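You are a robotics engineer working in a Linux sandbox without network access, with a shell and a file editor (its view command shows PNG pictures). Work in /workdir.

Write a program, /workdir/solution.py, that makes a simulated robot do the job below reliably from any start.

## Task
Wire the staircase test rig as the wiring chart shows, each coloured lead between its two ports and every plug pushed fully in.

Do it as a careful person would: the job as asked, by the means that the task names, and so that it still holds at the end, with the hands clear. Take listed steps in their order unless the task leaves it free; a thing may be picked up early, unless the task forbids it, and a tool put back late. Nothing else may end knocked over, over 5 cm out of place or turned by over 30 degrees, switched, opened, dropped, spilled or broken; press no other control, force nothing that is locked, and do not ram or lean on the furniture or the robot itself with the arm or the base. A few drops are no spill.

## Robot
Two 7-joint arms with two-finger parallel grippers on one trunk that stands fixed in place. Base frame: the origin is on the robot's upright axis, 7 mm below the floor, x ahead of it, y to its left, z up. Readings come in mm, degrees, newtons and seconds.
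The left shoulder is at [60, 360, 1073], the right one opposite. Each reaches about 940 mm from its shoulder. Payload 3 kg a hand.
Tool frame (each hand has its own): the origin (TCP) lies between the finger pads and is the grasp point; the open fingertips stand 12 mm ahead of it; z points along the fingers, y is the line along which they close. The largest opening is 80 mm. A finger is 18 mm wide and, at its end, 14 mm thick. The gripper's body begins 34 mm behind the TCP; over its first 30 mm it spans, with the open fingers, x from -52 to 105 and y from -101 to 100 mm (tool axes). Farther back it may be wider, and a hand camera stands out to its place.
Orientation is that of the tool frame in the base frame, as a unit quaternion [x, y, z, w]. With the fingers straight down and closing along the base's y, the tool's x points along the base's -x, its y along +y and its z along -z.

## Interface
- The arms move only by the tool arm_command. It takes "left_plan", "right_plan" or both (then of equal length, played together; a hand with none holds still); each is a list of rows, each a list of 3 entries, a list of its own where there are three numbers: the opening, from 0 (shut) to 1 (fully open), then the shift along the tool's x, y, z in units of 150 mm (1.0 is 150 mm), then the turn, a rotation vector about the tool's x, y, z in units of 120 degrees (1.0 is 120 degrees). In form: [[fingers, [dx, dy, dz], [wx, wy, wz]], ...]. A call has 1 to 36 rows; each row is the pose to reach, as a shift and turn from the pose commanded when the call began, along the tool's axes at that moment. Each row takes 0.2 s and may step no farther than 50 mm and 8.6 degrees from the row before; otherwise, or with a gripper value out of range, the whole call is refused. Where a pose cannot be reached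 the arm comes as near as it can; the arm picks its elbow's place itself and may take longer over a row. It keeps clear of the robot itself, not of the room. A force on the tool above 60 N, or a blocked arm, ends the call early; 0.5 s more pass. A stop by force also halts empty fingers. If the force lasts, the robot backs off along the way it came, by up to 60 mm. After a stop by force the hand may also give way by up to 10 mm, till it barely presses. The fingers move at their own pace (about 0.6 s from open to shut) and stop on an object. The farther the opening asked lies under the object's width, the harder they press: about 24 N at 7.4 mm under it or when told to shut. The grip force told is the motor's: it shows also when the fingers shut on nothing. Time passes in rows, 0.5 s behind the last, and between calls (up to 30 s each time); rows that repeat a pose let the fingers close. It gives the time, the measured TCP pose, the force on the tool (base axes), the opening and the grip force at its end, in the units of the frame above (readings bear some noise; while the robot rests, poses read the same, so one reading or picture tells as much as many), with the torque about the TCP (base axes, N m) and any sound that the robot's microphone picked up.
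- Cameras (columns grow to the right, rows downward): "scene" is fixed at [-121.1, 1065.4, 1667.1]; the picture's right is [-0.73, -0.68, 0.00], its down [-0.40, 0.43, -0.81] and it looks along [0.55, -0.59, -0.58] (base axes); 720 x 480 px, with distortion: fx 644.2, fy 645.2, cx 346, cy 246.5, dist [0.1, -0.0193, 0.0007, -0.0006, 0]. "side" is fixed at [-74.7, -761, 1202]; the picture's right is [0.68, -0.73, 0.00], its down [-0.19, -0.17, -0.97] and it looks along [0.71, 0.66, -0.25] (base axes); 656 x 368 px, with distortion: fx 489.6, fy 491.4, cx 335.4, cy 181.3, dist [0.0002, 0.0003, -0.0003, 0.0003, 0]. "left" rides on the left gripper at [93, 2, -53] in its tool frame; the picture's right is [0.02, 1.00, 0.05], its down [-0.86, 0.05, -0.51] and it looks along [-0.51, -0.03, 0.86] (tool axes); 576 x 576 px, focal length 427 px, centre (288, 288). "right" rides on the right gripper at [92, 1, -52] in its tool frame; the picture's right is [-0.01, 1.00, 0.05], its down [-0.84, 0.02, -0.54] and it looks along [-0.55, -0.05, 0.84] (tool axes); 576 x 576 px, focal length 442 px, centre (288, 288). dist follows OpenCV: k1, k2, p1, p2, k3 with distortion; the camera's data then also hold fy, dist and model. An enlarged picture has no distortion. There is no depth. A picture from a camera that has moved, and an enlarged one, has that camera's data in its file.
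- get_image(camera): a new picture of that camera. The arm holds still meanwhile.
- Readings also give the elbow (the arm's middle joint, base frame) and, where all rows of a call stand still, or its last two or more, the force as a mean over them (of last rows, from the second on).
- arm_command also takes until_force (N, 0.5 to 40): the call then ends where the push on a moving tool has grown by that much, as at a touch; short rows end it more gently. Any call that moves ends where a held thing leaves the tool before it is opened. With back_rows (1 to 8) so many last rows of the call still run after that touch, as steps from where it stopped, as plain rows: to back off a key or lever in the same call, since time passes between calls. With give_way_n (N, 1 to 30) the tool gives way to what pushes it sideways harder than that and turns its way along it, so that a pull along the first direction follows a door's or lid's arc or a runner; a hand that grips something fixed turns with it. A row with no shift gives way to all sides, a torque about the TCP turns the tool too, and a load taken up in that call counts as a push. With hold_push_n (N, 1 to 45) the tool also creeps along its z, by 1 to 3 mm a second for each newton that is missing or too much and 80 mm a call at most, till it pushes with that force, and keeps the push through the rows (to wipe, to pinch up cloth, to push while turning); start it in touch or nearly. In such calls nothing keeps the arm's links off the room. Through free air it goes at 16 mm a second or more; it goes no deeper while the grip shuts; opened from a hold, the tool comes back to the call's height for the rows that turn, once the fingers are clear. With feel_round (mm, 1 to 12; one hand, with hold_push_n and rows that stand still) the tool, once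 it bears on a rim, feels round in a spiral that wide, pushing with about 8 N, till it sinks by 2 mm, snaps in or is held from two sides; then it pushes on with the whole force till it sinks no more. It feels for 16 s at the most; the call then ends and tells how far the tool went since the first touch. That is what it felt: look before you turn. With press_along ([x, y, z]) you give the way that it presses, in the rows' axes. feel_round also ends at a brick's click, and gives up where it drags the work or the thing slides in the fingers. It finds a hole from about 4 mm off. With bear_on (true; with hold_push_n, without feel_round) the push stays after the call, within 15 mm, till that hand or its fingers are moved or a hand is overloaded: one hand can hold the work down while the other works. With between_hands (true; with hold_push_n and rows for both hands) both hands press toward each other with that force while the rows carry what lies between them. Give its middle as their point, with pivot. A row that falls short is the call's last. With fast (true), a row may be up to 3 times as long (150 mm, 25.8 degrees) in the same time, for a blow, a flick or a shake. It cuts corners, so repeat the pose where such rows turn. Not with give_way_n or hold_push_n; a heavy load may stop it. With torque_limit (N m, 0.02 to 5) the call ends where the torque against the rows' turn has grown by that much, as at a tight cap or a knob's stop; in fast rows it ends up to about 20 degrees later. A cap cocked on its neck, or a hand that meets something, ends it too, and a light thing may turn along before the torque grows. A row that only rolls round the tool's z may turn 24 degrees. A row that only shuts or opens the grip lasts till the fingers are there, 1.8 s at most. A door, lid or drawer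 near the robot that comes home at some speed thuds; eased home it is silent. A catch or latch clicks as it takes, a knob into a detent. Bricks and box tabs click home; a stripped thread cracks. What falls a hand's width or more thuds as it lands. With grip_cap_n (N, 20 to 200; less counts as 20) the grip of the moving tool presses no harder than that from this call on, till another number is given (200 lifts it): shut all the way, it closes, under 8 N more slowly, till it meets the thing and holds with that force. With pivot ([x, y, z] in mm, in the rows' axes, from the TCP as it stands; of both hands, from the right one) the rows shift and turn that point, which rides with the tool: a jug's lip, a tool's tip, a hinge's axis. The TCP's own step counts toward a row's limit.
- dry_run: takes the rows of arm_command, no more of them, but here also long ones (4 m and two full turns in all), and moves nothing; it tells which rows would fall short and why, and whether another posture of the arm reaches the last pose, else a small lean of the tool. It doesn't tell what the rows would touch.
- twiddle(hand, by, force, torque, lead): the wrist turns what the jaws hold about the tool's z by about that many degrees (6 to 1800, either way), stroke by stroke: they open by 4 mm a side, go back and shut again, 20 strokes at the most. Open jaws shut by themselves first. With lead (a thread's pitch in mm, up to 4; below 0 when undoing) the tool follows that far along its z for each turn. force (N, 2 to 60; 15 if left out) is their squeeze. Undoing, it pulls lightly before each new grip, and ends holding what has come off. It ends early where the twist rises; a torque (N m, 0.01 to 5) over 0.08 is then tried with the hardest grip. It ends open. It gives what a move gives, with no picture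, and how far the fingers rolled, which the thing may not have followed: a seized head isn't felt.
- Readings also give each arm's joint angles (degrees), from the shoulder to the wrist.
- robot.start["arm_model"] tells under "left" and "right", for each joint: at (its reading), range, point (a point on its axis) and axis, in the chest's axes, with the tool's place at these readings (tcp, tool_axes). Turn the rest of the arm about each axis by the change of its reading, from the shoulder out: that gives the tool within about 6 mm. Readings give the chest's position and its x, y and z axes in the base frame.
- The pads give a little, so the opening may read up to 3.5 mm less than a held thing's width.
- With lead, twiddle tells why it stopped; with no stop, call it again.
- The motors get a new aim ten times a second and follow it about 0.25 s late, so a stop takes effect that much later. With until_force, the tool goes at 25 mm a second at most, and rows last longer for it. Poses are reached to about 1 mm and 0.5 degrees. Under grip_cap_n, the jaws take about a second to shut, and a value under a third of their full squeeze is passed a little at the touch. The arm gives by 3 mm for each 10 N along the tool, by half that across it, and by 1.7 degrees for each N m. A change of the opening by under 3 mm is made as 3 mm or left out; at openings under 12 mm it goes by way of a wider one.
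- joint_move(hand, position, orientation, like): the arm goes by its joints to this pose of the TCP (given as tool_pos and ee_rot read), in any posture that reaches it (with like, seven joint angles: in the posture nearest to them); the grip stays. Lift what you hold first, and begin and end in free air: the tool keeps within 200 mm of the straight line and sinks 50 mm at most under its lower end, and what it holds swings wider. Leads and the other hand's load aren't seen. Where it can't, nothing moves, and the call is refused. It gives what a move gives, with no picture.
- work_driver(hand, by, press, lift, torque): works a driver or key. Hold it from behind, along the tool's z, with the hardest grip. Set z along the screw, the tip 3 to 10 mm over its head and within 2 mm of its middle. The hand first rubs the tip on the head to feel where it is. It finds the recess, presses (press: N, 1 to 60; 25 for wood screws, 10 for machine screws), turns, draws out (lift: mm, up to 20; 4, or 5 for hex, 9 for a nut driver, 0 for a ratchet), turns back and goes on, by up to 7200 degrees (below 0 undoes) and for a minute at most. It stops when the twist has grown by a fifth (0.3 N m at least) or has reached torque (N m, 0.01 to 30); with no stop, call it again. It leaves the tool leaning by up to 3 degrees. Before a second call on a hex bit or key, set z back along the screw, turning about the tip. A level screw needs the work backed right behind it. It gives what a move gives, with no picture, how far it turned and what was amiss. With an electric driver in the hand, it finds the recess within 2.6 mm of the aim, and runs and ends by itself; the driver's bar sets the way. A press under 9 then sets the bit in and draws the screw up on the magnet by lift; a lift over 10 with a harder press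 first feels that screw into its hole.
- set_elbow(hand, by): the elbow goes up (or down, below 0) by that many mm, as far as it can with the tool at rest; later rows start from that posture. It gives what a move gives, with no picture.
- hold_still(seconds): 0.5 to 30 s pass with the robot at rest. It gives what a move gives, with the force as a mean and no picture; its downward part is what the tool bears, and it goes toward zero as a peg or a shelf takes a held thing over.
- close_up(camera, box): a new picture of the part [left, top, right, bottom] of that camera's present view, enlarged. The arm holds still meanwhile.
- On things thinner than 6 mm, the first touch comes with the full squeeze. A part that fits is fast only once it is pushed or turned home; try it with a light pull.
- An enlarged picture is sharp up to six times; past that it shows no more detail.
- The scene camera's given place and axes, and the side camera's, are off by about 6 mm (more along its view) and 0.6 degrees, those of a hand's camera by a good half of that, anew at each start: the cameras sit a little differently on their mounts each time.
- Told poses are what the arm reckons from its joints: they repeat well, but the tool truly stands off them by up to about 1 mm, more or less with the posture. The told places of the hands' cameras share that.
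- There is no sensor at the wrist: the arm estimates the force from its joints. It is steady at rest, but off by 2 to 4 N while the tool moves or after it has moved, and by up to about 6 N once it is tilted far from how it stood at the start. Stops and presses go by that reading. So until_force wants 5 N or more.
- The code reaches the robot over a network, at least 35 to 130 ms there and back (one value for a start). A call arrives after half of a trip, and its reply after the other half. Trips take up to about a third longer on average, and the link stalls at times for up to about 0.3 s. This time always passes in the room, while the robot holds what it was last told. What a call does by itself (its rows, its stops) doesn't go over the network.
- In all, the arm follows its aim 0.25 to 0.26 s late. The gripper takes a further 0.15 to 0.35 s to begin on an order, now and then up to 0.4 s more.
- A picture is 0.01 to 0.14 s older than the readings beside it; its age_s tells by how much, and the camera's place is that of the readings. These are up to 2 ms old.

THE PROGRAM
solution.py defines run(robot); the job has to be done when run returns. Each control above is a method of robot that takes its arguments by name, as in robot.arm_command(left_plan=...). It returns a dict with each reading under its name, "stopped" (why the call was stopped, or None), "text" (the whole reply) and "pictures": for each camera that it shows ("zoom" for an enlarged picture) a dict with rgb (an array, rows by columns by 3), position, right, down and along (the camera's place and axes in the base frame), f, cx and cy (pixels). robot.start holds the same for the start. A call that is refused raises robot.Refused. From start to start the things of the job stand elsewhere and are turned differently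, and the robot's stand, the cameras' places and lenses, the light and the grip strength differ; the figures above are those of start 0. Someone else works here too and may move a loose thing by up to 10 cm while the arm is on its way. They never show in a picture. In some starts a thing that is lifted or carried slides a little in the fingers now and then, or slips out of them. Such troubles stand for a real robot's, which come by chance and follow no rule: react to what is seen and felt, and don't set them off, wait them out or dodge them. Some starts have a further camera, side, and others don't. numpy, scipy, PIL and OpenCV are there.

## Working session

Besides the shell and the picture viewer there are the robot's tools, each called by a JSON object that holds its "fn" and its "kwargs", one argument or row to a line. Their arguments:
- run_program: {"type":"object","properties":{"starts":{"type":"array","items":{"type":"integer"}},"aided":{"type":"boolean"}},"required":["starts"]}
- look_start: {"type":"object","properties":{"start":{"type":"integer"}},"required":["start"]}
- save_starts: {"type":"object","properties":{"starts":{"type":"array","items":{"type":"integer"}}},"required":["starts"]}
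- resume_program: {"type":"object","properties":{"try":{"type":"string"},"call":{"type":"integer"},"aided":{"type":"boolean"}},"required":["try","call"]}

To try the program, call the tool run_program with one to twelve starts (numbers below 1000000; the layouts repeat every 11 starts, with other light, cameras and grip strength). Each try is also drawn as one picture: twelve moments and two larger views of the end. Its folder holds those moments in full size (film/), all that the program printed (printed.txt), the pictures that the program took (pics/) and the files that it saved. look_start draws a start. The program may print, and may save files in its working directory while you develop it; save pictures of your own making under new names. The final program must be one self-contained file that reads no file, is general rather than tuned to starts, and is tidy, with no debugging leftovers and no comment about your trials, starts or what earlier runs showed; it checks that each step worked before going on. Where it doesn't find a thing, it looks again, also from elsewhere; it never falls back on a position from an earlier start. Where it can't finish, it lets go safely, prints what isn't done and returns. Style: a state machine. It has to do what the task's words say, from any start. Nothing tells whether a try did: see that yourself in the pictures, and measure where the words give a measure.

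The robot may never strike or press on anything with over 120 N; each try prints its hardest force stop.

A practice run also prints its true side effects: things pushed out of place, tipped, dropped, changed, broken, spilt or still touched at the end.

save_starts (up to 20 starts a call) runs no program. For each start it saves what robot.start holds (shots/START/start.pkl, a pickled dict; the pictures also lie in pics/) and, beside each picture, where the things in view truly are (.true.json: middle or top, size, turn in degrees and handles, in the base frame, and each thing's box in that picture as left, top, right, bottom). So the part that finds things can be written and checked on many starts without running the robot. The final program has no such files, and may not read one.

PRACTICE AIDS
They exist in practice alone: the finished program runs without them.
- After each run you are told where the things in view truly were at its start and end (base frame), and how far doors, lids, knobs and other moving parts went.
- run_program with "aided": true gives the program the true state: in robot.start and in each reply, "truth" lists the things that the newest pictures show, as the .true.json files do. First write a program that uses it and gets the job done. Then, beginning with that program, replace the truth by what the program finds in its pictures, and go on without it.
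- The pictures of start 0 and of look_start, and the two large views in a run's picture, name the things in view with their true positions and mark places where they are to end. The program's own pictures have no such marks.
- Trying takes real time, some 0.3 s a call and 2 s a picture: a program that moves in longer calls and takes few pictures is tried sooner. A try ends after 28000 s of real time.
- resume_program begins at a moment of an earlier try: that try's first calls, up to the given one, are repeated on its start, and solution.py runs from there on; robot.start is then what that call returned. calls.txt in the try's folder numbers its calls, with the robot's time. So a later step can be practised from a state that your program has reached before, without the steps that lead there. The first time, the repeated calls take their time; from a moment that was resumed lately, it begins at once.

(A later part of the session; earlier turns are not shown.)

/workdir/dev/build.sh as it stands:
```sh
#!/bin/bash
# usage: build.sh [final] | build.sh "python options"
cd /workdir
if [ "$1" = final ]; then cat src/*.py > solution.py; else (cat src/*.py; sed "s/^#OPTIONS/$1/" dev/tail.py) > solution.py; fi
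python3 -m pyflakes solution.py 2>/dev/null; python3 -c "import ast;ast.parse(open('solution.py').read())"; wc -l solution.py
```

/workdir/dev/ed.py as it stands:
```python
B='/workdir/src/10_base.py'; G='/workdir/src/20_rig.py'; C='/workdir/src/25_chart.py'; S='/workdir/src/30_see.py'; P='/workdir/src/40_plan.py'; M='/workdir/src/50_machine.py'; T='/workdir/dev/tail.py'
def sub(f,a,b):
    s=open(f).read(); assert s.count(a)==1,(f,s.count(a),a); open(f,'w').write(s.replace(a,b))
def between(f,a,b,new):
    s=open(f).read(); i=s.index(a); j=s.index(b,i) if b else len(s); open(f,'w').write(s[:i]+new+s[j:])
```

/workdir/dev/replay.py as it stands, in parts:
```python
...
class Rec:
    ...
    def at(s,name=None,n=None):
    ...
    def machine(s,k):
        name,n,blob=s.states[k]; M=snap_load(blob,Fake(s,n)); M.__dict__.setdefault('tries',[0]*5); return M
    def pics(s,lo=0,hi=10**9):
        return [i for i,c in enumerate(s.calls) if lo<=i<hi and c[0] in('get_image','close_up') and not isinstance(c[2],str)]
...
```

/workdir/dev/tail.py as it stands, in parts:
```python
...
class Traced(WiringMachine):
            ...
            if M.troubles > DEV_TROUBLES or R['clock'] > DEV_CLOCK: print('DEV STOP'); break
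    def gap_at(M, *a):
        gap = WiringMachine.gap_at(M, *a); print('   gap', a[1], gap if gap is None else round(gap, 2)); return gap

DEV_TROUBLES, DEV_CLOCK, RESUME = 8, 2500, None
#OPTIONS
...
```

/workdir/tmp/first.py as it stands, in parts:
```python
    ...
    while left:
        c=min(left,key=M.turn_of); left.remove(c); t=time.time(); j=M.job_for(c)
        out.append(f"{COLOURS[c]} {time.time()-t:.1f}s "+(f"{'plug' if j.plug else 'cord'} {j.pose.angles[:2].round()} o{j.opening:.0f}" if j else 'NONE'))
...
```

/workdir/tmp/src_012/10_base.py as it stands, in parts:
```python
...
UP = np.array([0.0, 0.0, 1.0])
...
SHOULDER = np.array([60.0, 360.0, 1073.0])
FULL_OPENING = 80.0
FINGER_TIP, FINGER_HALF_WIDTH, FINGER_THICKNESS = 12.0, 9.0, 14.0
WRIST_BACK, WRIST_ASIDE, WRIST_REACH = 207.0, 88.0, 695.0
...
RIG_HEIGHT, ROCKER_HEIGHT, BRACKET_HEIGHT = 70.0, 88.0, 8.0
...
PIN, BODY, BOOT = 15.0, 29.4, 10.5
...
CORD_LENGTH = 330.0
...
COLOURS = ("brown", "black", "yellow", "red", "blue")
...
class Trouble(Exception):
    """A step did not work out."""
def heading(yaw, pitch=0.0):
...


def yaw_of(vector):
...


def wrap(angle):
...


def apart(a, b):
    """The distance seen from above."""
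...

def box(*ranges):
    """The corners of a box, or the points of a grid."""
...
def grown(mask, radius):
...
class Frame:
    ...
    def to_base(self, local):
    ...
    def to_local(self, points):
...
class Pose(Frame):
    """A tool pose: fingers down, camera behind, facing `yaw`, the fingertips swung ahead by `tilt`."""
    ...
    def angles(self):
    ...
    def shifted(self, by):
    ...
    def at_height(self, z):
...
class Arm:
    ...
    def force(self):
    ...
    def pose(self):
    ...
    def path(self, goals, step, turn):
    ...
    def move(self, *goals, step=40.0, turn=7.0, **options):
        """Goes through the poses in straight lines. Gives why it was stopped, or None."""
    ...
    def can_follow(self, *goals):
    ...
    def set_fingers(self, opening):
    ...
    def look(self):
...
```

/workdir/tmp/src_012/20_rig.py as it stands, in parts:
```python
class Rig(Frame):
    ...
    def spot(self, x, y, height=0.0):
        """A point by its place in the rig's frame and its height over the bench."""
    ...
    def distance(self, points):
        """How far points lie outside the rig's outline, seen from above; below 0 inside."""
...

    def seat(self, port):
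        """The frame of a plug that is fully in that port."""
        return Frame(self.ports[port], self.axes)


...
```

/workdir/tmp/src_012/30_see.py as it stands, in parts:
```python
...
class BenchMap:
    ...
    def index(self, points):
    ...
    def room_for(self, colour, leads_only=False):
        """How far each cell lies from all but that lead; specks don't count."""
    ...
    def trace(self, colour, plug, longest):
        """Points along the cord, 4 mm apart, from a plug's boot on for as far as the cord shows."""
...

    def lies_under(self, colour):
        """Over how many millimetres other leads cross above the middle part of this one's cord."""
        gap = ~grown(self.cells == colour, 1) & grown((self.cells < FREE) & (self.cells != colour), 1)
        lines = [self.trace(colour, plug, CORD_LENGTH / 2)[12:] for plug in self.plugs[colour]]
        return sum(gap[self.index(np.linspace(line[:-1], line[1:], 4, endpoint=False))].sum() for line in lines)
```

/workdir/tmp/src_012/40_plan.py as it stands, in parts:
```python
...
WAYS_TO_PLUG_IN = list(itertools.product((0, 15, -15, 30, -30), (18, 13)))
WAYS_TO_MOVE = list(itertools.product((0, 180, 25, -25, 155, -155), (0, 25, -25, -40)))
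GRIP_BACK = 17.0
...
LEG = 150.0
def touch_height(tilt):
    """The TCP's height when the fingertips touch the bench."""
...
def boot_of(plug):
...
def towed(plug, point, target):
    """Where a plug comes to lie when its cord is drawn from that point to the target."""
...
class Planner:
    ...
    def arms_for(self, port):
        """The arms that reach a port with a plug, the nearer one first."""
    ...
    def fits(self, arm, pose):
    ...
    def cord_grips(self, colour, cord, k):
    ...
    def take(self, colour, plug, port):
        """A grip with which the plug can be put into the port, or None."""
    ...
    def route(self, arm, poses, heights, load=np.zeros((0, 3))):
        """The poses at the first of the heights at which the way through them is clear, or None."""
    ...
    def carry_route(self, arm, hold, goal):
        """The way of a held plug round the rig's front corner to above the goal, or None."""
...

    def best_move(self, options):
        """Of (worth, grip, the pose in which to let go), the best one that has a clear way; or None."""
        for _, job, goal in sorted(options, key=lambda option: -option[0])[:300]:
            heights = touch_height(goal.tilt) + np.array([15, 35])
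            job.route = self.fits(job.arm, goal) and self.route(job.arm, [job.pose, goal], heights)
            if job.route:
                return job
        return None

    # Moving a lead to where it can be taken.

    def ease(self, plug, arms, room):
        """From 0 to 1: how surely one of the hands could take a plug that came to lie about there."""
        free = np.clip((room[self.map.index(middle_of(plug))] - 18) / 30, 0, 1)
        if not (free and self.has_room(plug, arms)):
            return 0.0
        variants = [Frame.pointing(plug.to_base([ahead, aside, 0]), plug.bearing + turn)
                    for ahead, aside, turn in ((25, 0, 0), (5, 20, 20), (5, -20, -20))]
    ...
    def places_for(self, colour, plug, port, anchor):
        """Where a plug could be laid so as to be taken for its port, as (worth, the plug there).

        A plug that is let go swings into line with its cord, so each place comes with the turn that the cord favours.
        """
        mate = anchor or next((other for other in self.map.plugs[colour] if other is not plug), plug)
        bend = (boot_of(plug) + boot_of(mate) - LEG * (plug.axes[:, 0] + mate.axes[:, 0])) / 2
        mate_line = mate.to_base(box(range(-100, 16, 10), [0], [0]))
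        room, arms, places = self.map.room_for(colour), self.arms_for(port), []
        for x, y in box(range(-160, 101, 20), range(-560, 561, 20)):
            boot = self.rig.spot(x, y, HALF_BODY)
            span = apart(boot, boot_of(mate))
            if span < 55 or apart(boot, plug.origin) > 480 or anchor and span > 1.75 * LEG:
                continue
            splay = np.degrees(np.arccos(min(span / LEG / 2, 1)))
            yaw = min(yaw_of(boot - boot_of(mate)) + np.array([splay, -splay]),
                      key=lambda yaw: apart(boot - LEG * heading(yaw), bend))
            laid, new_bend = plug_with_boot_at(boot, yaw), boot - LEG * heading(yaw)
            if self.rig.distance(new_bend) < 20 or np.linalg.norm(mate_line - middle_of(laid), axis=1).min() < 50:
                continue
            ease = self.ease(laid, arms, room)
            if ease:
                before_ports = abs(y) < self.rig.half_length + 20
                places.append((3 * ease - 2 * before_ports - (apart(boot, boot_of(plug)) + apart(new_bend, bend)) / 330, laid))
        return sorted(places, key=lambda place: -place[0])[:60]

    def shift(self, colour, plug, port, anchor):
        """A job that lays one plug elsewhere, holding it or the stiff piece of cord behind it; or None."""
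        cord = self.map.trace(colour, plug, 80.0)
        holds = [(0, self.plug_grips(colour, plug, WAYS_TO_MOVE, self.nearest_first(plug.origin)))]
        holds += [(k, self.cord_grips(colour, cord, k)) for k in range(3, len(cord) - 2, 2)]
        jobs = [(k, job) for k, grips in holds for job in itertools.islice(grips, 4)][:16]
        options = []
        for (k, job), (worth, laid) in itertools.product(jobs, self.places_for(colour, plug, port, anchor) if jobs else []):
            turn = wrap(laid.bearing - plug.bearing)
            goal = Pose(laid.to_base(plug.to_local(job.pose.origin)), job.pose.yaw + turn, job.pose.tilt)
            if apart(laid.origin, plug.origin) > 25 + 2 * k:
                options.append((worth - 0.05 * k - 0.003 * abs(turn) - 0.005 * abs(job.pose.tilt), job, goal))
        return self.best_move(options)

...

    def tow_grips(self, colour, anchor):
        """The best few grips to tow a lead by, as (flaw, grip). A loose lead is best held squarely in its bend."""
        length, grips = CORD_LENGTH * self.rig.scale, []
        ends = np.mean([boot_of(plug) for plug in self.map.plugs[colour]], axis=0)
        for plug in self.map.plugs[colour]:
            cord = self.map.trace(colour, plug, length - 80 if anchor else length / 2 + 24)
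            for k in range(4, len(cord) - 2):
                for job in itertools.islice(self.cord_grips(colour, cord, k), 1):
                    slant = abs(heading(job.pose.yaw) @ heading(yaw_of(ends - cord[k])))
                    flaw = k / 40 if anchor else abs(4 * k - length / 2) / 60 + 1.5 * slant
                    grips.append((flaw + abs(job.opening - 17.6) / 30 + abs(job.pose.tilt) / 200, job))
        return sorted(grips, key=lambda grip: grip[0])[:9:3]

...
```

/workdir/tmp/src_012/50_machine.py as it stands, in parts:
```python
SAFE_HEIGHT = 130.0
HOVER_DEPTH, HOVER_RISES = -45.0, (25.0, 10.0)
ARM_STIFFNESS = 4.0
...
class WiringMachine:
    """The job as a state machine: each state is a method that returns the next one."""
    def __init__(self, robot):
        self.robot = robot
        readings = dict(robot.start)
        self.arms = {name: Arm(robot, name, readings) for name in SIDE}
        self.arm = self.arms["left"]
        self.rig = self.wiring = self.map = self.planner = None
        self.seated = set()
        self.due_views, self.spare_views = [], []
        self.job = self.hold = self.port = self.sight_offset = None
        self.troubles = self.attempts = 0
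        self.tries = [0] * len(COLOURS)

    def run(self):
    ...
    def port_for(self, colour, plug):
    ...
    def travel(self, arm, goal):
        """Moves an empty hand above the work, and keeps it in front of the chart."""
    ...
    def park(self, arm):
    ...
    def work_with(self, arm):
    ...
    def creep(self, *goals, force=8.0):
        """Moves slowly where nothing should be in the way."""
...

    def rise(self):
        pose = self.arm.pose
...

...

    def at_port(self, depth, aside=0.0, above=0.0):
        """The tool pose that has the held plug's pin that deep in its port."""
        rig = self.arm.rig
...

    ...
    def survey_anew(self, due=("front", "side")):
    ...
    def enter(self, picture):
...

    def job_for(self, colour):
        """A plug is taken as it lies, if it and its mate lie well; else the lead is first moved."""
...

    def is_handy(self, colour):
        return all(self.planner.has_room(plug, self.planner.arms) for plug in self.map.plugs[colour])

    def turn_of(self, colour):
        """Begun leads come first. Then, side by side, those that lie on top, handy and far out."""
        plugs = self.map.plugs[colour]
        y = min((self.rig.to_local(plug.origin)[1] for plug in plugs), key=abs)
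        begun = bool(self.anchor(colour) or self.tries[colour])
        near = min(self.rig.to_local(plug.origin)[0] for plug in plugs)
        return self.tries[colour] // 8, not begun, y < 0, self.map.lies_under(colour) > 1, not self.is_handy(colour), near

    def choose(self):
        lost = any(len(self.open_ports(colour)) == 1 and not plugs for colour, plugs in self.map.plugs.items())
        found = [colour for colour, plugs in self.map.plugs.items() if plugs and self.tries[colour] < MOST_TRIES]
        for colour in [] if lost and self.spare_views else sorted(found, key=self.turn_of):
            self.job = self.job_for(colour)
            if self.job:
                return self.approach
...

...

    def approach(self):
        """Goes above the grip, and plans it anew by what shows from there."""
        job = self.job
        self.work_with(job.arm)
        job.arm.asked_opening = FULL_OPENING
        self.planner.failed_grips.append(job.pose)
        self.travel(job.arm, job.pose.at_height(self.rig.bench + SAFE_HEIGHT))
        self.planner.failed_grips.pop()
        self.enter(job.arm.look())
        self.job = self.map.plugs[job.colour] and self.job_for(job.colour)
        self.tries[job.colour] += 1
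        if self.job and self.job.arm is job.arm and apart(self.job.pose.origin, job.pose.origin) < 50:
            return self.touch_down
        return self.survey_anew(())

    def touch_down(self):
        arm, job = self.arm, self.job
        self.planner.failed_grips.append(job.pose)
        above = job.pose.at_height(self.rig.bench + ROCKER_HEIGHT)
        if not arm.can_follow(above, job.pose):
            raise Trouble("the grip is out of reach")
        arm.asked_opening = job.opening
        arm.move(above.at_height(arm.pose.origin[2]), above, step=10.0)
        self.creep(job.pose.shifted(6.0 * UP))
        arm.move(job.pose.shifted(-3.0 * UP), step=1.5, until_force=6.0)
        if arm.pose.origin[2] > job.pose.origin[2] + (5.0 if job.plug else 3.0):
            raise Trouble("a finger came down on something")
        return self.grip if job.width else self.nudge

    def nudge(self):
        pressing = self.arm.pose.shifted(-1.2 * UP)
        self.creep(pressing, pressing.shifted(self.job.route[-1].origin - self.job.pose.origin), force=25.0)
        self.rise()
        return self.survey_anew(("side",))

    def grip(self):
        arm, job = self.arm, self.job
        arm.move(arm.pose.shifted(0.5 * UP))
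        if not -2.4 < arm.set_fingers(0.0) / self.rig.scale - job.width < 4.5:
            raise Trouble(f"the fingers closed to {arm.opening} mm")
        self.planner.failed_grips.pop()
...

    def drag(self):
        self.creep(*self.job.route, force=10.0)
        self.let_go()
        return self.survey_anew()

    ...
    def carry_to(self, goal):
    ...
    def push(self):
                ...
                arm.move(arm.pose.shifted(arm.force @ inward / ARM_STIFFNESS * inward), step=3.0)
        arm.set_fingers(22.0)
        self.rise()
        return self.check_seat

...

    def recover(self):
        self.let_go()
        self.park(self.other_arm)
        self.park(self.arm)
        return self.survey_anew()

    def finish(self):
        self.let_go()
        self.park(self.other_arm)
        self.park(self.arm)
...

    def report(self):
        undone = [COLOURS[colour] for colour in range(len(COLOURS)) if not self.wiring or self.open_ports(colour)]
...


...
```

View /workdir/tmp/m.png

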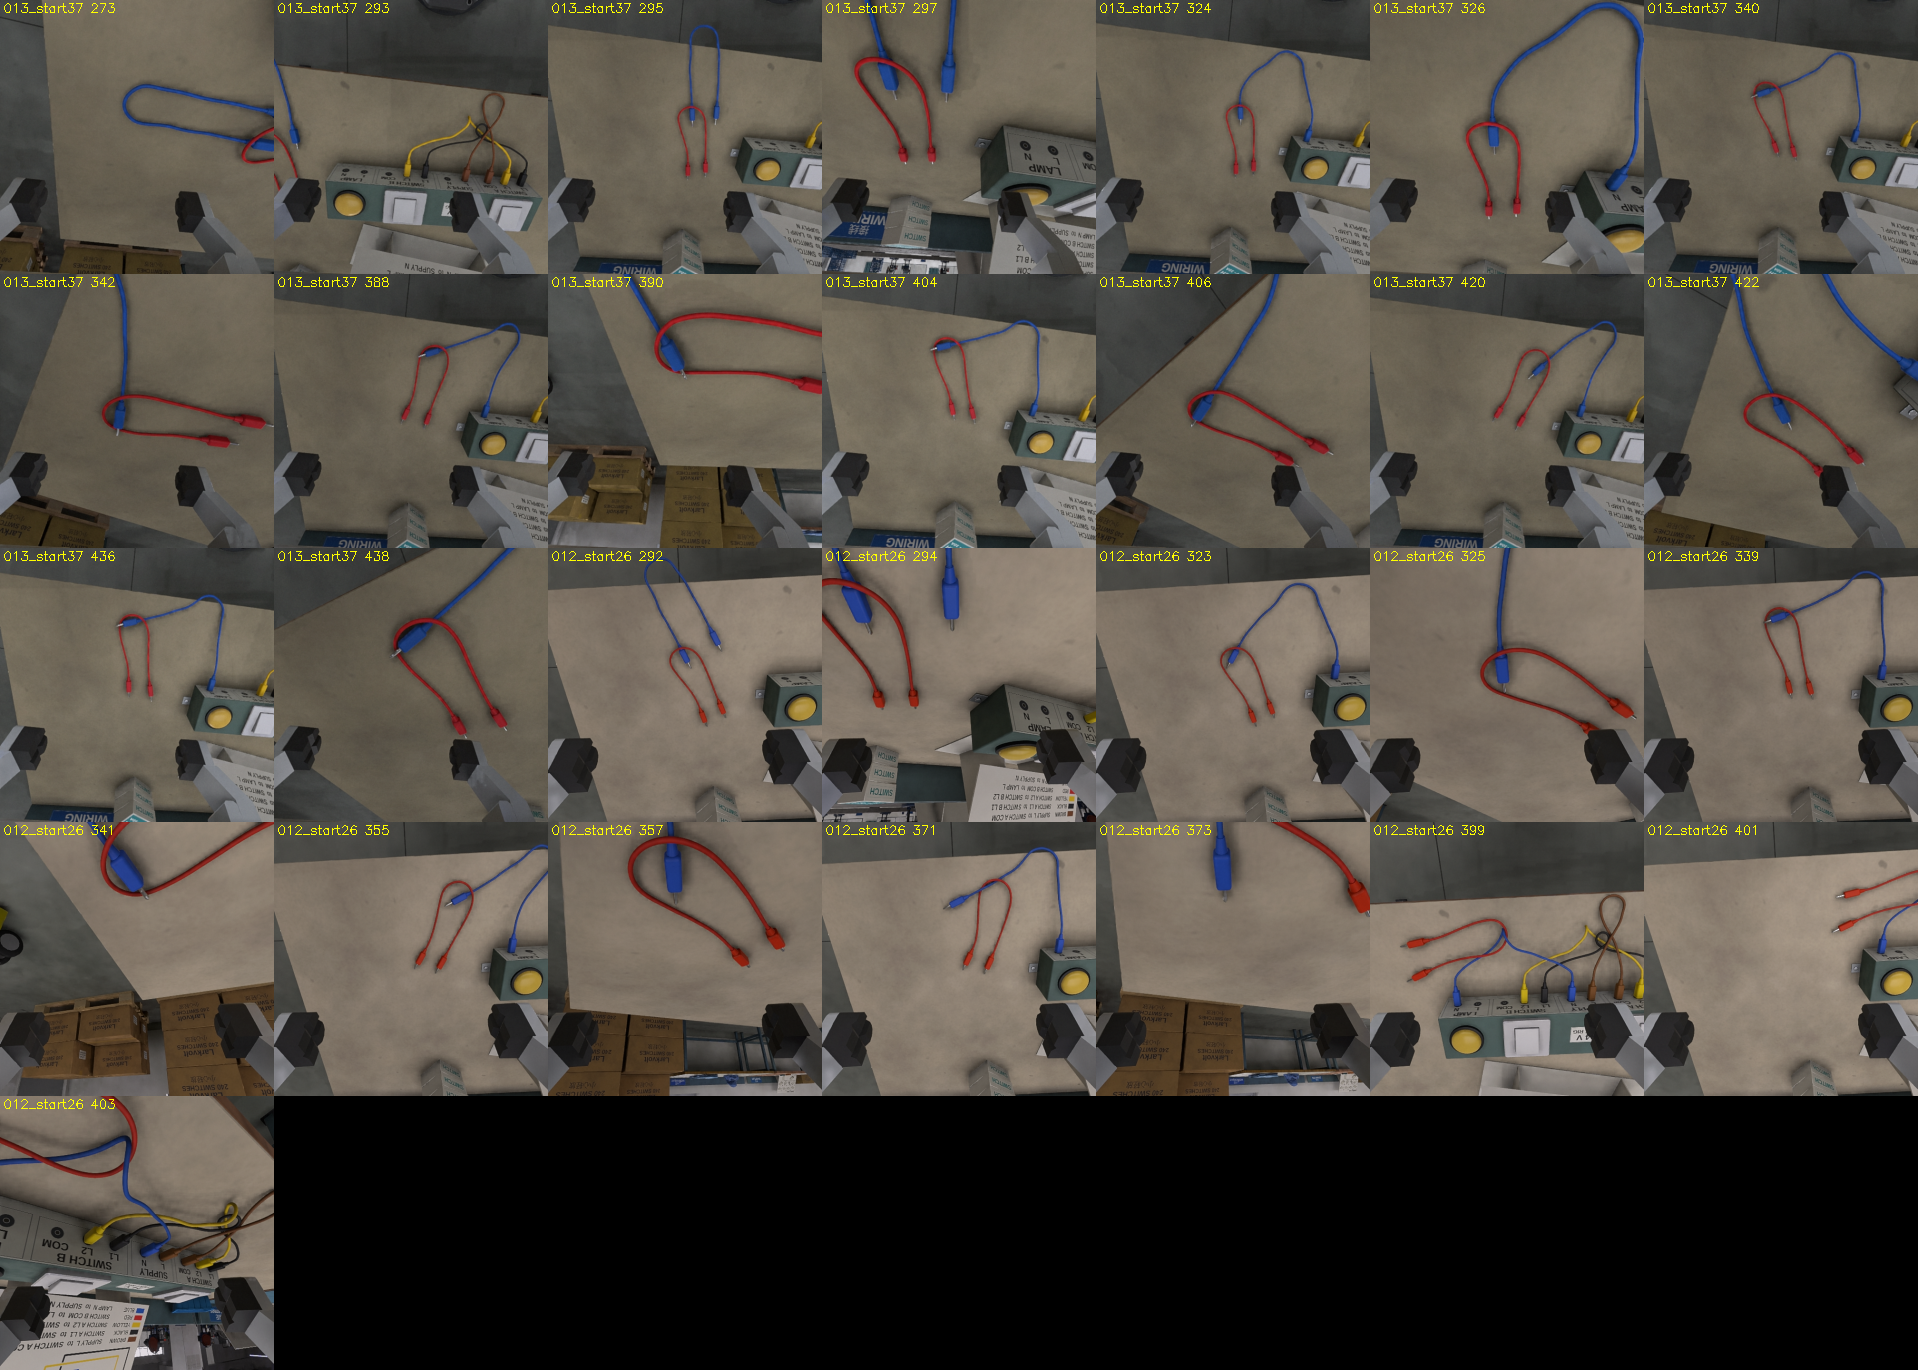

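```bash
cd /workdir && python3 - <<'E'
exec(open('dev/ed.py').read())
sub(B,"FULL_OPENING = 80.0\n","FULL_OPENING, EMPTY_GRIP = 80.0, 0.35\n")
sub(G,'''    def seat(self, port):''','''    def faces(self, points):
        """Whether points lie before the ports, where the cords of seated plugs hang."""
        local = self.to_local(points)
        return (local[..., 0] < 0) & (np.abs(local[..., 1]) < self.half_length + 20)

    def seat(self, port):''')
between(S,"    def lies_under(self, colour):",None,'''    def lies_under(self, colour, others):
        """Whether one of the other leads crosses above this one: near its loose plugs, and farther along."""
        gap = ~grown(self.cells == colour, 1) & grown(np.isin(self.cells, others), 1)
        near = far = 0
        for plug in self.plugs[colour]:
            line = np.vstack([plug.to_base(box(range(0, -40, -4), [0], [0])), self.trace(colour, plug, CORD_LENGTH / 2)])
            covered = gap[self.index(np.linspace(line[:-1], line[1:], 4, endpoint=False))].sum(axis=0)
            near, far = near + covered[:22].sum(), far + covered[22:].sum()
        return near > 1, far > 1


''')
# planner
sub(P,"WAYS_TO_MOVE = list(itertools.product((0, 180, 25, -25, 155, -155), (0, 25, -25, -40)))",
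 "WAYS_TO_MOVE = [(skew + turn, tilt) for skew in (0, 25, -25) for tilt in (0, 25, -25, -40) for turn in (0, 180)]")
between(P,"    def best_move(self, options):","    # Moving a lead",'''    def best_move(self, colour, options):
        """Of (worth, grip, the pose in which to let go), the best one that has a clear way; or None."""
        between_leads = self.map.room_for(colour, leads_only=True)
        for _, job, goal in sorted(options, key=lambda option: -option[0])[:400]:
            line = np.linspace(job.pose.origin, goal.origin, 40)
            over_hanging_cords = np.any(self.rig.faces(line) & (between_leads[self.map.index(line)] < 20))
            heights = touch_height(goal.tilt) + np.array([55] if over_hanging_cords else [15, 35])
            job.route = self.fits(job.arm, goal) and self.route(job.arm, [job.pose, goal], heights)
            if job.route:
                return job
        return None

''')
s=open(P).read().replace("self.best_move(options)","self.best_move(colour, options)"); open(P,'w').write(s)
sub(P,'''                before_ports = abs(y) < self.rig.half_length + 20
                places.append((3 * ease - 2 * before_ports - (apart(boot, boot_of(plug)) + apart(new_bend, bend)) / 330, laid))
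''','''                effort = (apart(boot, boot_of(plug)) + apart(new_bend, bend)) / CORD_LENGTH
                places.append((3 * ease - 2 * self.rig.faces(boot) - effort, laid))
''')
between(P,"    def tow_grips(self, colour, anchor):",None,'''    def haul(self, colour, plug, anchor):
        """A job that draws the loose end of a plugged-in lead out into the open, as far as its cord allows; or None."""
        length, room, options = CORD_LENGTH * self.rig.scale, self.map.room_for(colour), []
        cord = self.map.trace(colour, plug, length - 90)
        for k in range(4, len(cord) - 2, 2):
            grips = itertools.islice(self.cord_grips(colour, cord, k), 1)
            for job, way in itertools.product(grips, range(100, 261, 16)):
                target = boot_of(anchor) + 0.88 * (length - 4 * k) * heading(self.rig.yaw + way)
                goal = job.pose.shifted((target - job.pose.origin) * [1, 1, 0])
                pull = apart(boot_of(plug), target) - apart(boot_of(plug), cord[k])
                clear = min(room[self.map.index(target)], 60)
                if pull > 20 and clear > 15:
                    options.append((min(pull, 150) / 50 + clear / 30 - self.rig.faces(target), job, goal))
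        return self.best_move(colour, options)

    def tow_grips(self, colour):
        """The best few grips to tow a loose lead by, as (flaw, grip). It is best held squarely in its bend."""
        middle, grips = CORD_LENGTH * self.rig.scale / 2, []
        ends = np.mean([boot_of(plug) for plug in self.map.plugs[colour]], axis=0)
        for plug in self.map.plugs[colour]:
            cord = self.map.trace(colour, plug, middle + 24)
            for k in range(4, len(cord) - 2):
                for job in itertools.islice(self.cord_grips(colour, cord, k), 1):
                    slant = abs(heading(job.pose.yaw) @ heading(yaw_of(ends - cord[k])))
                    flaw = abs(4 * k - middle) / 60 + 1.5 * slant
                    grips.append((flaw + abs(job.opening - 17.6) / 30 + abs(job.pose.tilt) / 200, job))
        return sorted(grips, key=lambda grip: grip[0])[:9:3]

    def tow(self, colour, port):
        """A job that draws a loose lead by its cord till its plugs are easy to take, or None."""
        plugs, rig = self.map.plugs[colour], self.rig
        ends = np.mean([boot_of(plug) for plug in plugs], axis=0)
        room, between_leads = self.map.room_for(colour), self.map.room_for(colour, leads_only=True)
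        spots, options = box(range(-225, 50, 30), range(-630, 631, 30)), []
        for (flaw, job), (x, y) in itertools.product(self.tow_grips(colour), spots):
            point = job.pose.origin
            target = rig.spot(x, y, point[2] - rig.bench)
            pull = apart(ends, target) - apart(ends, point)
            swing = wrap(yaw_of(ends - target) - yaw_of(ends - point))
            bend = target - (LEG - apart(ends, point)) * heading(yaw_of(ends - target))
            if pull < 30 or abs(swing) > 80 or apart(point, target) > 340 or rig.to_local(bend)[0] < -240:
                continue
            moved = [towed(plug, point, target) for plug in plugs]
            trails = np.array([np.linspace(boot_of(plug), target, 40) for plug in plugs])
            if np.any(rig.distance(trails) < np.minimum(rig.distance(trails[:, :1]), 30) - 5):
                continue
            first = max(self.ease(plug, self.arms_for(port), room) for plug in moved)
            if not first:
                continue
            lie = np.linspace(target, np.mean([plug.origin for plug in moved], axis=0), 20)
            spacing = abs((boot_of(plugs[0]) - boot_of(plugs[-1])) @ heading(yaw_of(ends - target) + 90))
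            worth = (2 * first + min(self.ease(plug, self.arms, room) for plug in moved)
                     + min(between_leads[self.map.index(lie)].min(), 45) / 30
                     + min(abs(rig.to_local(lie)[:, 1]).min(), 400) / 150
                     - max(36 - spacing, 0) * np.exp(-pull / 120) / 12 * (len(plugs) - 1))
            effort = (flaw + apart(point, target) / 400 + abs(swing) / 100
                      + 2 * np.mean(between_leads[self.map.index(trails)] < 8))
            options.append((worth - effort, job, Pose(target, job.pose.yaw + swing, job.pose.tilt)))
        return self.best_move(colour, options)


''')
# machine
sub(M,"SAFE_HEIGHT = 130.0\n","OPENING_HEIGHT, SAFE_HEIGHT, FREE_HEIGHT = 58.0, 130.0, 240.0\n")
between(M,"    def rise(self):","    def at_port(",'''    def rise(self, height):
        """Lifts the empty hand, and gives way to a cord that clings to it till that slides off."""
        arm = self.arm
        for _ in range(10):
            goal = arm.pose.at_height(self.rig.bench + height)
            if goal.origin[2] < arm.pose.origin[2] + 5 or not arm.move(goal, step=10.0, until_force=12.0):
                return
            slack = arm.pose.shifted(30.0 * heading(yaw_of(arm.force)))
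            if np.hypot(*arm.force[:2]) > 6 and self.planner.fits(arm, slack):
                arm.move(slack, step=5.0)

    def withdraw(self, height=SAFE_HEIGHT):
        self.rise(OPENING_HEIGHT)
        self.arm.set_fingers(FULL_OPENING)
        self.rise(height)

    def let_go(self, play, height=SAFE_HEIGHT):
        """Lowers what the hand holds till it rests, opens the fingers by `play` and lifts the hand clear."""
        arm = self.arm
        if arm.asked_opening == 0:
            if arm.opening > EMPTY_GRIP:
                lowest = arm.rig.bench + touch_height(arm.pose.tilt)
                arm.move(arm.pose.at_height(lowest), step=4.0, until_force=6.0)
            arm.set_fingers(max(arm.opening + play, 15.0))
        self.withdraw(height)

    def stand_back(self):
        if self.planner:
            self.let_go(9.0, FREE_HEIGHT)
        self.park(self.other_arm)
        self.park(self.arm)

''')
between(M,"    def job_for(self, colour):","    def is_handy",'''    def jobs_for(self, colour):
        """The best job first. A plug is taken as it lies, if it and its mate lie well; else the lead is first moved."""
        planner, anchor = self.planner, self.anchor(colour)
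        plugs = sorted(self.map.plugs[colour], key=lambda plug: self.rig.distance(plug.origin))
        if not plugs:
            return
        self.port = port = self.port_for(colour, plugs[0])
        takes = (planner.take(colour, plug, port) for plug in plugs)
        shifts = (planner.shift(colour, plug, port, anchor) for plug in plugs)
        nudges = (planner.nudge(colour, plug) for plug in plugs[::-1])
        pulls = (planner.haul(colour, plug, anchor) if anchor else planner.tow(colour, port) for plug in plugs[:1])
        if anchor:
            remedies = takes, shifts, pulls, nudges
        elif self.is_handy(colour) or self.tries[colour] % 6 >= 4:
            remedies = takes, nudges, shifts, pulls
        else:
            remedies = pulls, takes, shifts, nudges
        yield from filter(None, itertools.chain(*remedies))

''')
between(M,"    def turn_of(self, colour):","    def choose",'''    def turn_of(self, colour):
        """Begun leads come first, unless they drag another one along. Then, side by side, those on top and handy."""
        plugs = self.map.plugs[colour]
        x, y, _ = np.transpose([self.rig.to_local(plug.origin) for plug in plugs])
        begun = bool(self.anchor(colour) or self.tries[colour])
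        loose = [other for other in self.wiring if other != colour and not self.anchor(other)]
        end_covered, middle_covered = self.map.lies_under(colour, loose)
        return (self.tries[colour] // 8, begun and end_covered, not begun, min(y, key=abs) < 0, middle_covered,
                not self.is_handy(colour), min(x))

''')
sub(M,"            self.job = self.job_for(colour)\n","            self.job = next(self.jobs_for(colour), None)\n")
between(M,"    def approach(self):","    def grip(self):",'''    def approach(self):
        """Goes above the grip, and plans anew by what shows from there. It won't be sent elsewhere twice running."""
        planned = self.job
        self.work_with(planned.arm)
        self.arm.asked_opening = FULL_OPENING
        self.planner.failed_grips.append(planned.pose)
        self.travel(self.arm, planned.pose.at_height(self.rig.bench + SAFE_HEIGHT))
        self.planner.failed_grips.pop()
        self.enter(self.arm.look())
        jobs = self.jobs_for(planned.colour)
        self.job = next((job for job in itertools.islice(jobs, None if self.was_sent_on else 1)
                         if job.arm is self.arm and apart(job.pose.origin, planned.pose.origin) < 50), None)
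        if self.was_sent_on and not self.job:
            self.planner.failed_grips.append(planned.pose)
        self.was_sent_on = not self.job
        self.tries[planned.colour] += 1
        return self.touch_down if self.job else self.survey_anew(())

    def touch_down(self):
        arm, job = self.arm, self.job
        self.planner.failed_grips.append(job.pose)
        arm.asked_opening = job.opening
        arm.move(job.pose.at_height(arm.pose.origin[2]), step=10.0)
        above = job.pose.at_height(self.rig.bench + ROCKER_HEIGHT)
        if not arm.can_follow(above, job.pose):
            raise Trouble("the grip is out of reach")
        self.creep(above, job.pose.shifted(6.0 * UP))
        arm.move(job.pose.shifted(-3.0 * UP), step=1.5, until_force=6.0)
        if arm.pose.origin[2] > job.pose.origin[2] + (5.0 if job.plug else 3.0):
            raise Trouble("a finger came down on something")
        return self.grip if job.width else self.nudge

    def nudge(self):
        pressing = self.arm.pose.shifted(-1.2 * UP)
        self.creep(pressing, pressing.shifted(self.job.route[-1].origin - self.job.pose.origin), force=25.0)
        self.arm.move(self.arm.pose.shifted(5.0 * UP))
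        self.withdraw()
        return self.survey_anew(("side",))

''')
sub(M,'''        if not -2.4 < arm.set_fingers(0.0) / self.rig.scale - job.width < 4.5:
''','''        least = 0.8 * job.width if job.plug else EMPTY_GRIP
        if not least < arm.set_fingers(0.0) / self.rig.scale < job.width + 4.5:
''')
sub(M,'''force=10.0)
        self.let_go()''','''force=10.0)
        self.let_go(20.0)''')
sub(M,'''                break
        self.let_go()''','''                break
        self.let_go(12.0)''')
sub(M,'''        arm.set_fingers(22.0)
        self.rise()''','''        arm.set_fingers(22.0)
        self.withdraw()''')
between(M,"    def recover(self):","    def report",'''    def recover(self):
        self.stand_back()
        return self.survey_anew()

    def finish(self):
        self.stand_back()
        return self.report

''')
sub(M,"        self.troubles = self.attempts = 0\n","        self.troubles = self.attempts = 0\n        self.was_sent_on = False\n")
sub(T,"    return M\n","    M.__dict__.setdefault('was_sent_on', False)\n    return M\n")
s=open('tmp/first.py').read().replace("M.job_for(c)","next(M.jobs_for(c),None)"); open('tmp/first.py','w').write(s)
E
dev/build.sh "DEV_CLOCK=1800"; cat > tmp/t13.py <<'E'
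exec(open('/workdir/dev/replay.py').read())
def show(M,j): return j and f"{COLOURS[j.colour]} {'cord' if not j.plug else 'plug' if j.width else 'NUDGE'} {j.arm.name[0]} {M.rig.to_local(j.pose.origin)[:2].round()} {j.pose.angles[:2].round()}"+(f" -> {(M.rig.to_local(j.route[-1].origin)+[0,0,29]).round()} {j.route[-1].yaw:.0f}" if j.route else '')
for a in sys.argv[1:]:
    run,n=a.split(':'); R=Rec(run); k=max(k for k in R.at('choose') if R.states[k][1]<=int(n)); M=R.machine(k)
    t=time.time(); cs=sorted([c for c in range(5) if M.map.plugs[c]],key=M.turn_of)
    print(a,[COLOURS[c] for c in cs],' | '.join(show(M,j) for j in M.jobs_for(cs[0])),round(time.time()-t,1))
E
python3 tmp/t13.py 013_start38:499 013_start42:273 013_start42:299 013_start42:495 013_start42:505 013_start37:296 012_start26:293 013_start48:291
```

```text
1604 solution.py
013_start38:499 ['red'] red cord r [ -36. -237.] [181. -40.] -> [-149. -277.   30.] 181 0.2
013_start42:273 ['black', 'red', 'blue'] black cord r [-107.  158.] [-58.  25.] -> [-132.  257.   30.] 109 | black cord l [-108.  161.] [-64.  25.] -> [-87. 456.  29.] -64 0.4
013_start42:299 ['black', 'red', 'blue'] black plug r [-97. 223.] [-17.  18.] | black plug l [-93. 222.] [-17.   0.] -> [-134.  302.   27.] 76 | black cord l [-130.  234.] [-42.   0.] -> [-88. 463.  27.] -42 0.4
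013_start42:495 ['black'] black cord l [-135.  437.] [-99.   0.] -> [-129.   21.   67.] 29 | black cord l [-153.  415.] [63.  0.] -> [-145.  -26.   67.] 63 0.3
013_start42:505 ['black'] black cord l [-133.  438.] [-100.    0.] -> [-131.   21.   67.] 28 | black cord l [-151.  417.] [61.  0.] -> [-145.  -26.   67.] 61 0.3
013_start37:296 ['red', 'blue'] red cord r [ -41. -387.] [-22.   0.] -> [-225. -510.   27.] -17 | red plug r [ 107. -348.] [ 1. 18.] | red cord r [  26. -314.] [28. 25.] -> [  33. -405.   30.] -1 | red plug r [ 111. -348.] [1. 0.] -> [ 103. -384.   27.] -15 1.4
012_start26:293 ['red', 'blue'] red cord r [ -54. -429.] [-62.   0.] -> [ -75. -510.   27.] -47 | red plug r [  75. -324.] [45. 18.] | red plug r [  96. -366.] [11. 18.] | red plug r [  74. -325.] [40. 25.] -> [  98. -446.   30.] 9 | red plug r [  99. -365.] [11.  0.] -> [ 103. -398.   27.] -1 1.5
013_start48:291 ['blue', 'red'] blue plug r [ -62. -307.] [ 1. 18.] | blue plug r [ -54. -362.] [ 7. 18.] | blue plug r [ -58. -307.] [1. 0.] -> [ -81. -267.   27.] 30 | blue plug r [ -50. -361.] [7. 0.] -> [ -58. -385.   27.] -19 | blue cord r [-172. -381.] [-4.  0.] -> [-195. -510.   27.] 27 1.0
```

```bash
cd /workdir && python3 - <<'E'
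exec(open('dev/ed.py').read())
sub(P,'''        mate_line = mate.to_base''','''        bend_side = anchor.to_base([-BODY - BOOT - LEG, 0, 0]) if anchor else bend
        mate_line = mate.to_base''')
sub(P,"apart(boot - LEG * heading(yaw), bend))","apart(boot - LEG * heading(yaw), bend_side))")
sub(T,"    def gap_at(M, *a):",'''    def carry_to(M, goal):
        M.carries = getattr(M, 'carries', 0) + 1
        rng = np.random.default_rng(int(M.rig.origin.sum() * 1000)); when = rng.choice(np.arange(1, 12), 3, replace=False)[:DEV_DROPS]; frac = rng.uniform(0.1, 1.2, 20)[M.carries % 20]
        if M.carries in when:
            route = M.planner.carry_route(M.arm, M.hold, goal); way = M.arm.path(route, 10.0, 7.0)
            M.creep(*way[:int(len(way) * frac) + 1], force=10.0); M.arm.set_fingers(30.0); M.arm.set_fingers(0.0)
            print('DEVDROP', M.rig.to_local(M.arm.pose.origin).round(), M.arm.opening); raise Trouble('dropped')
        WiringMachine.carry_to(M, goal)
    def gap_at(M, *a):''')
sub(T,"DEV_TROUBLES, DEV_CLOCK, RESUME = 8, 2500, None","DEV_TROUBLES, DEV_CLOCK, RESUME, DEV_DROPS = 8, 2500, None, 0")
E
python3 tmp/t13.py 013_start42:495; dev/build.sh "DEV_CLOCK=2400; DEV_TROUBLES=10; DEV_DROPS=2"
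```

```text
013_start42:495 ['black'] black plug l [-166.  466.] [-21.   0.] -> [-134.  302.   27.] -104 | black cord l [-153.  415.] [63.  0.] -> [-145.  -26.   67.] 63 0.3
1613 solution.py
```

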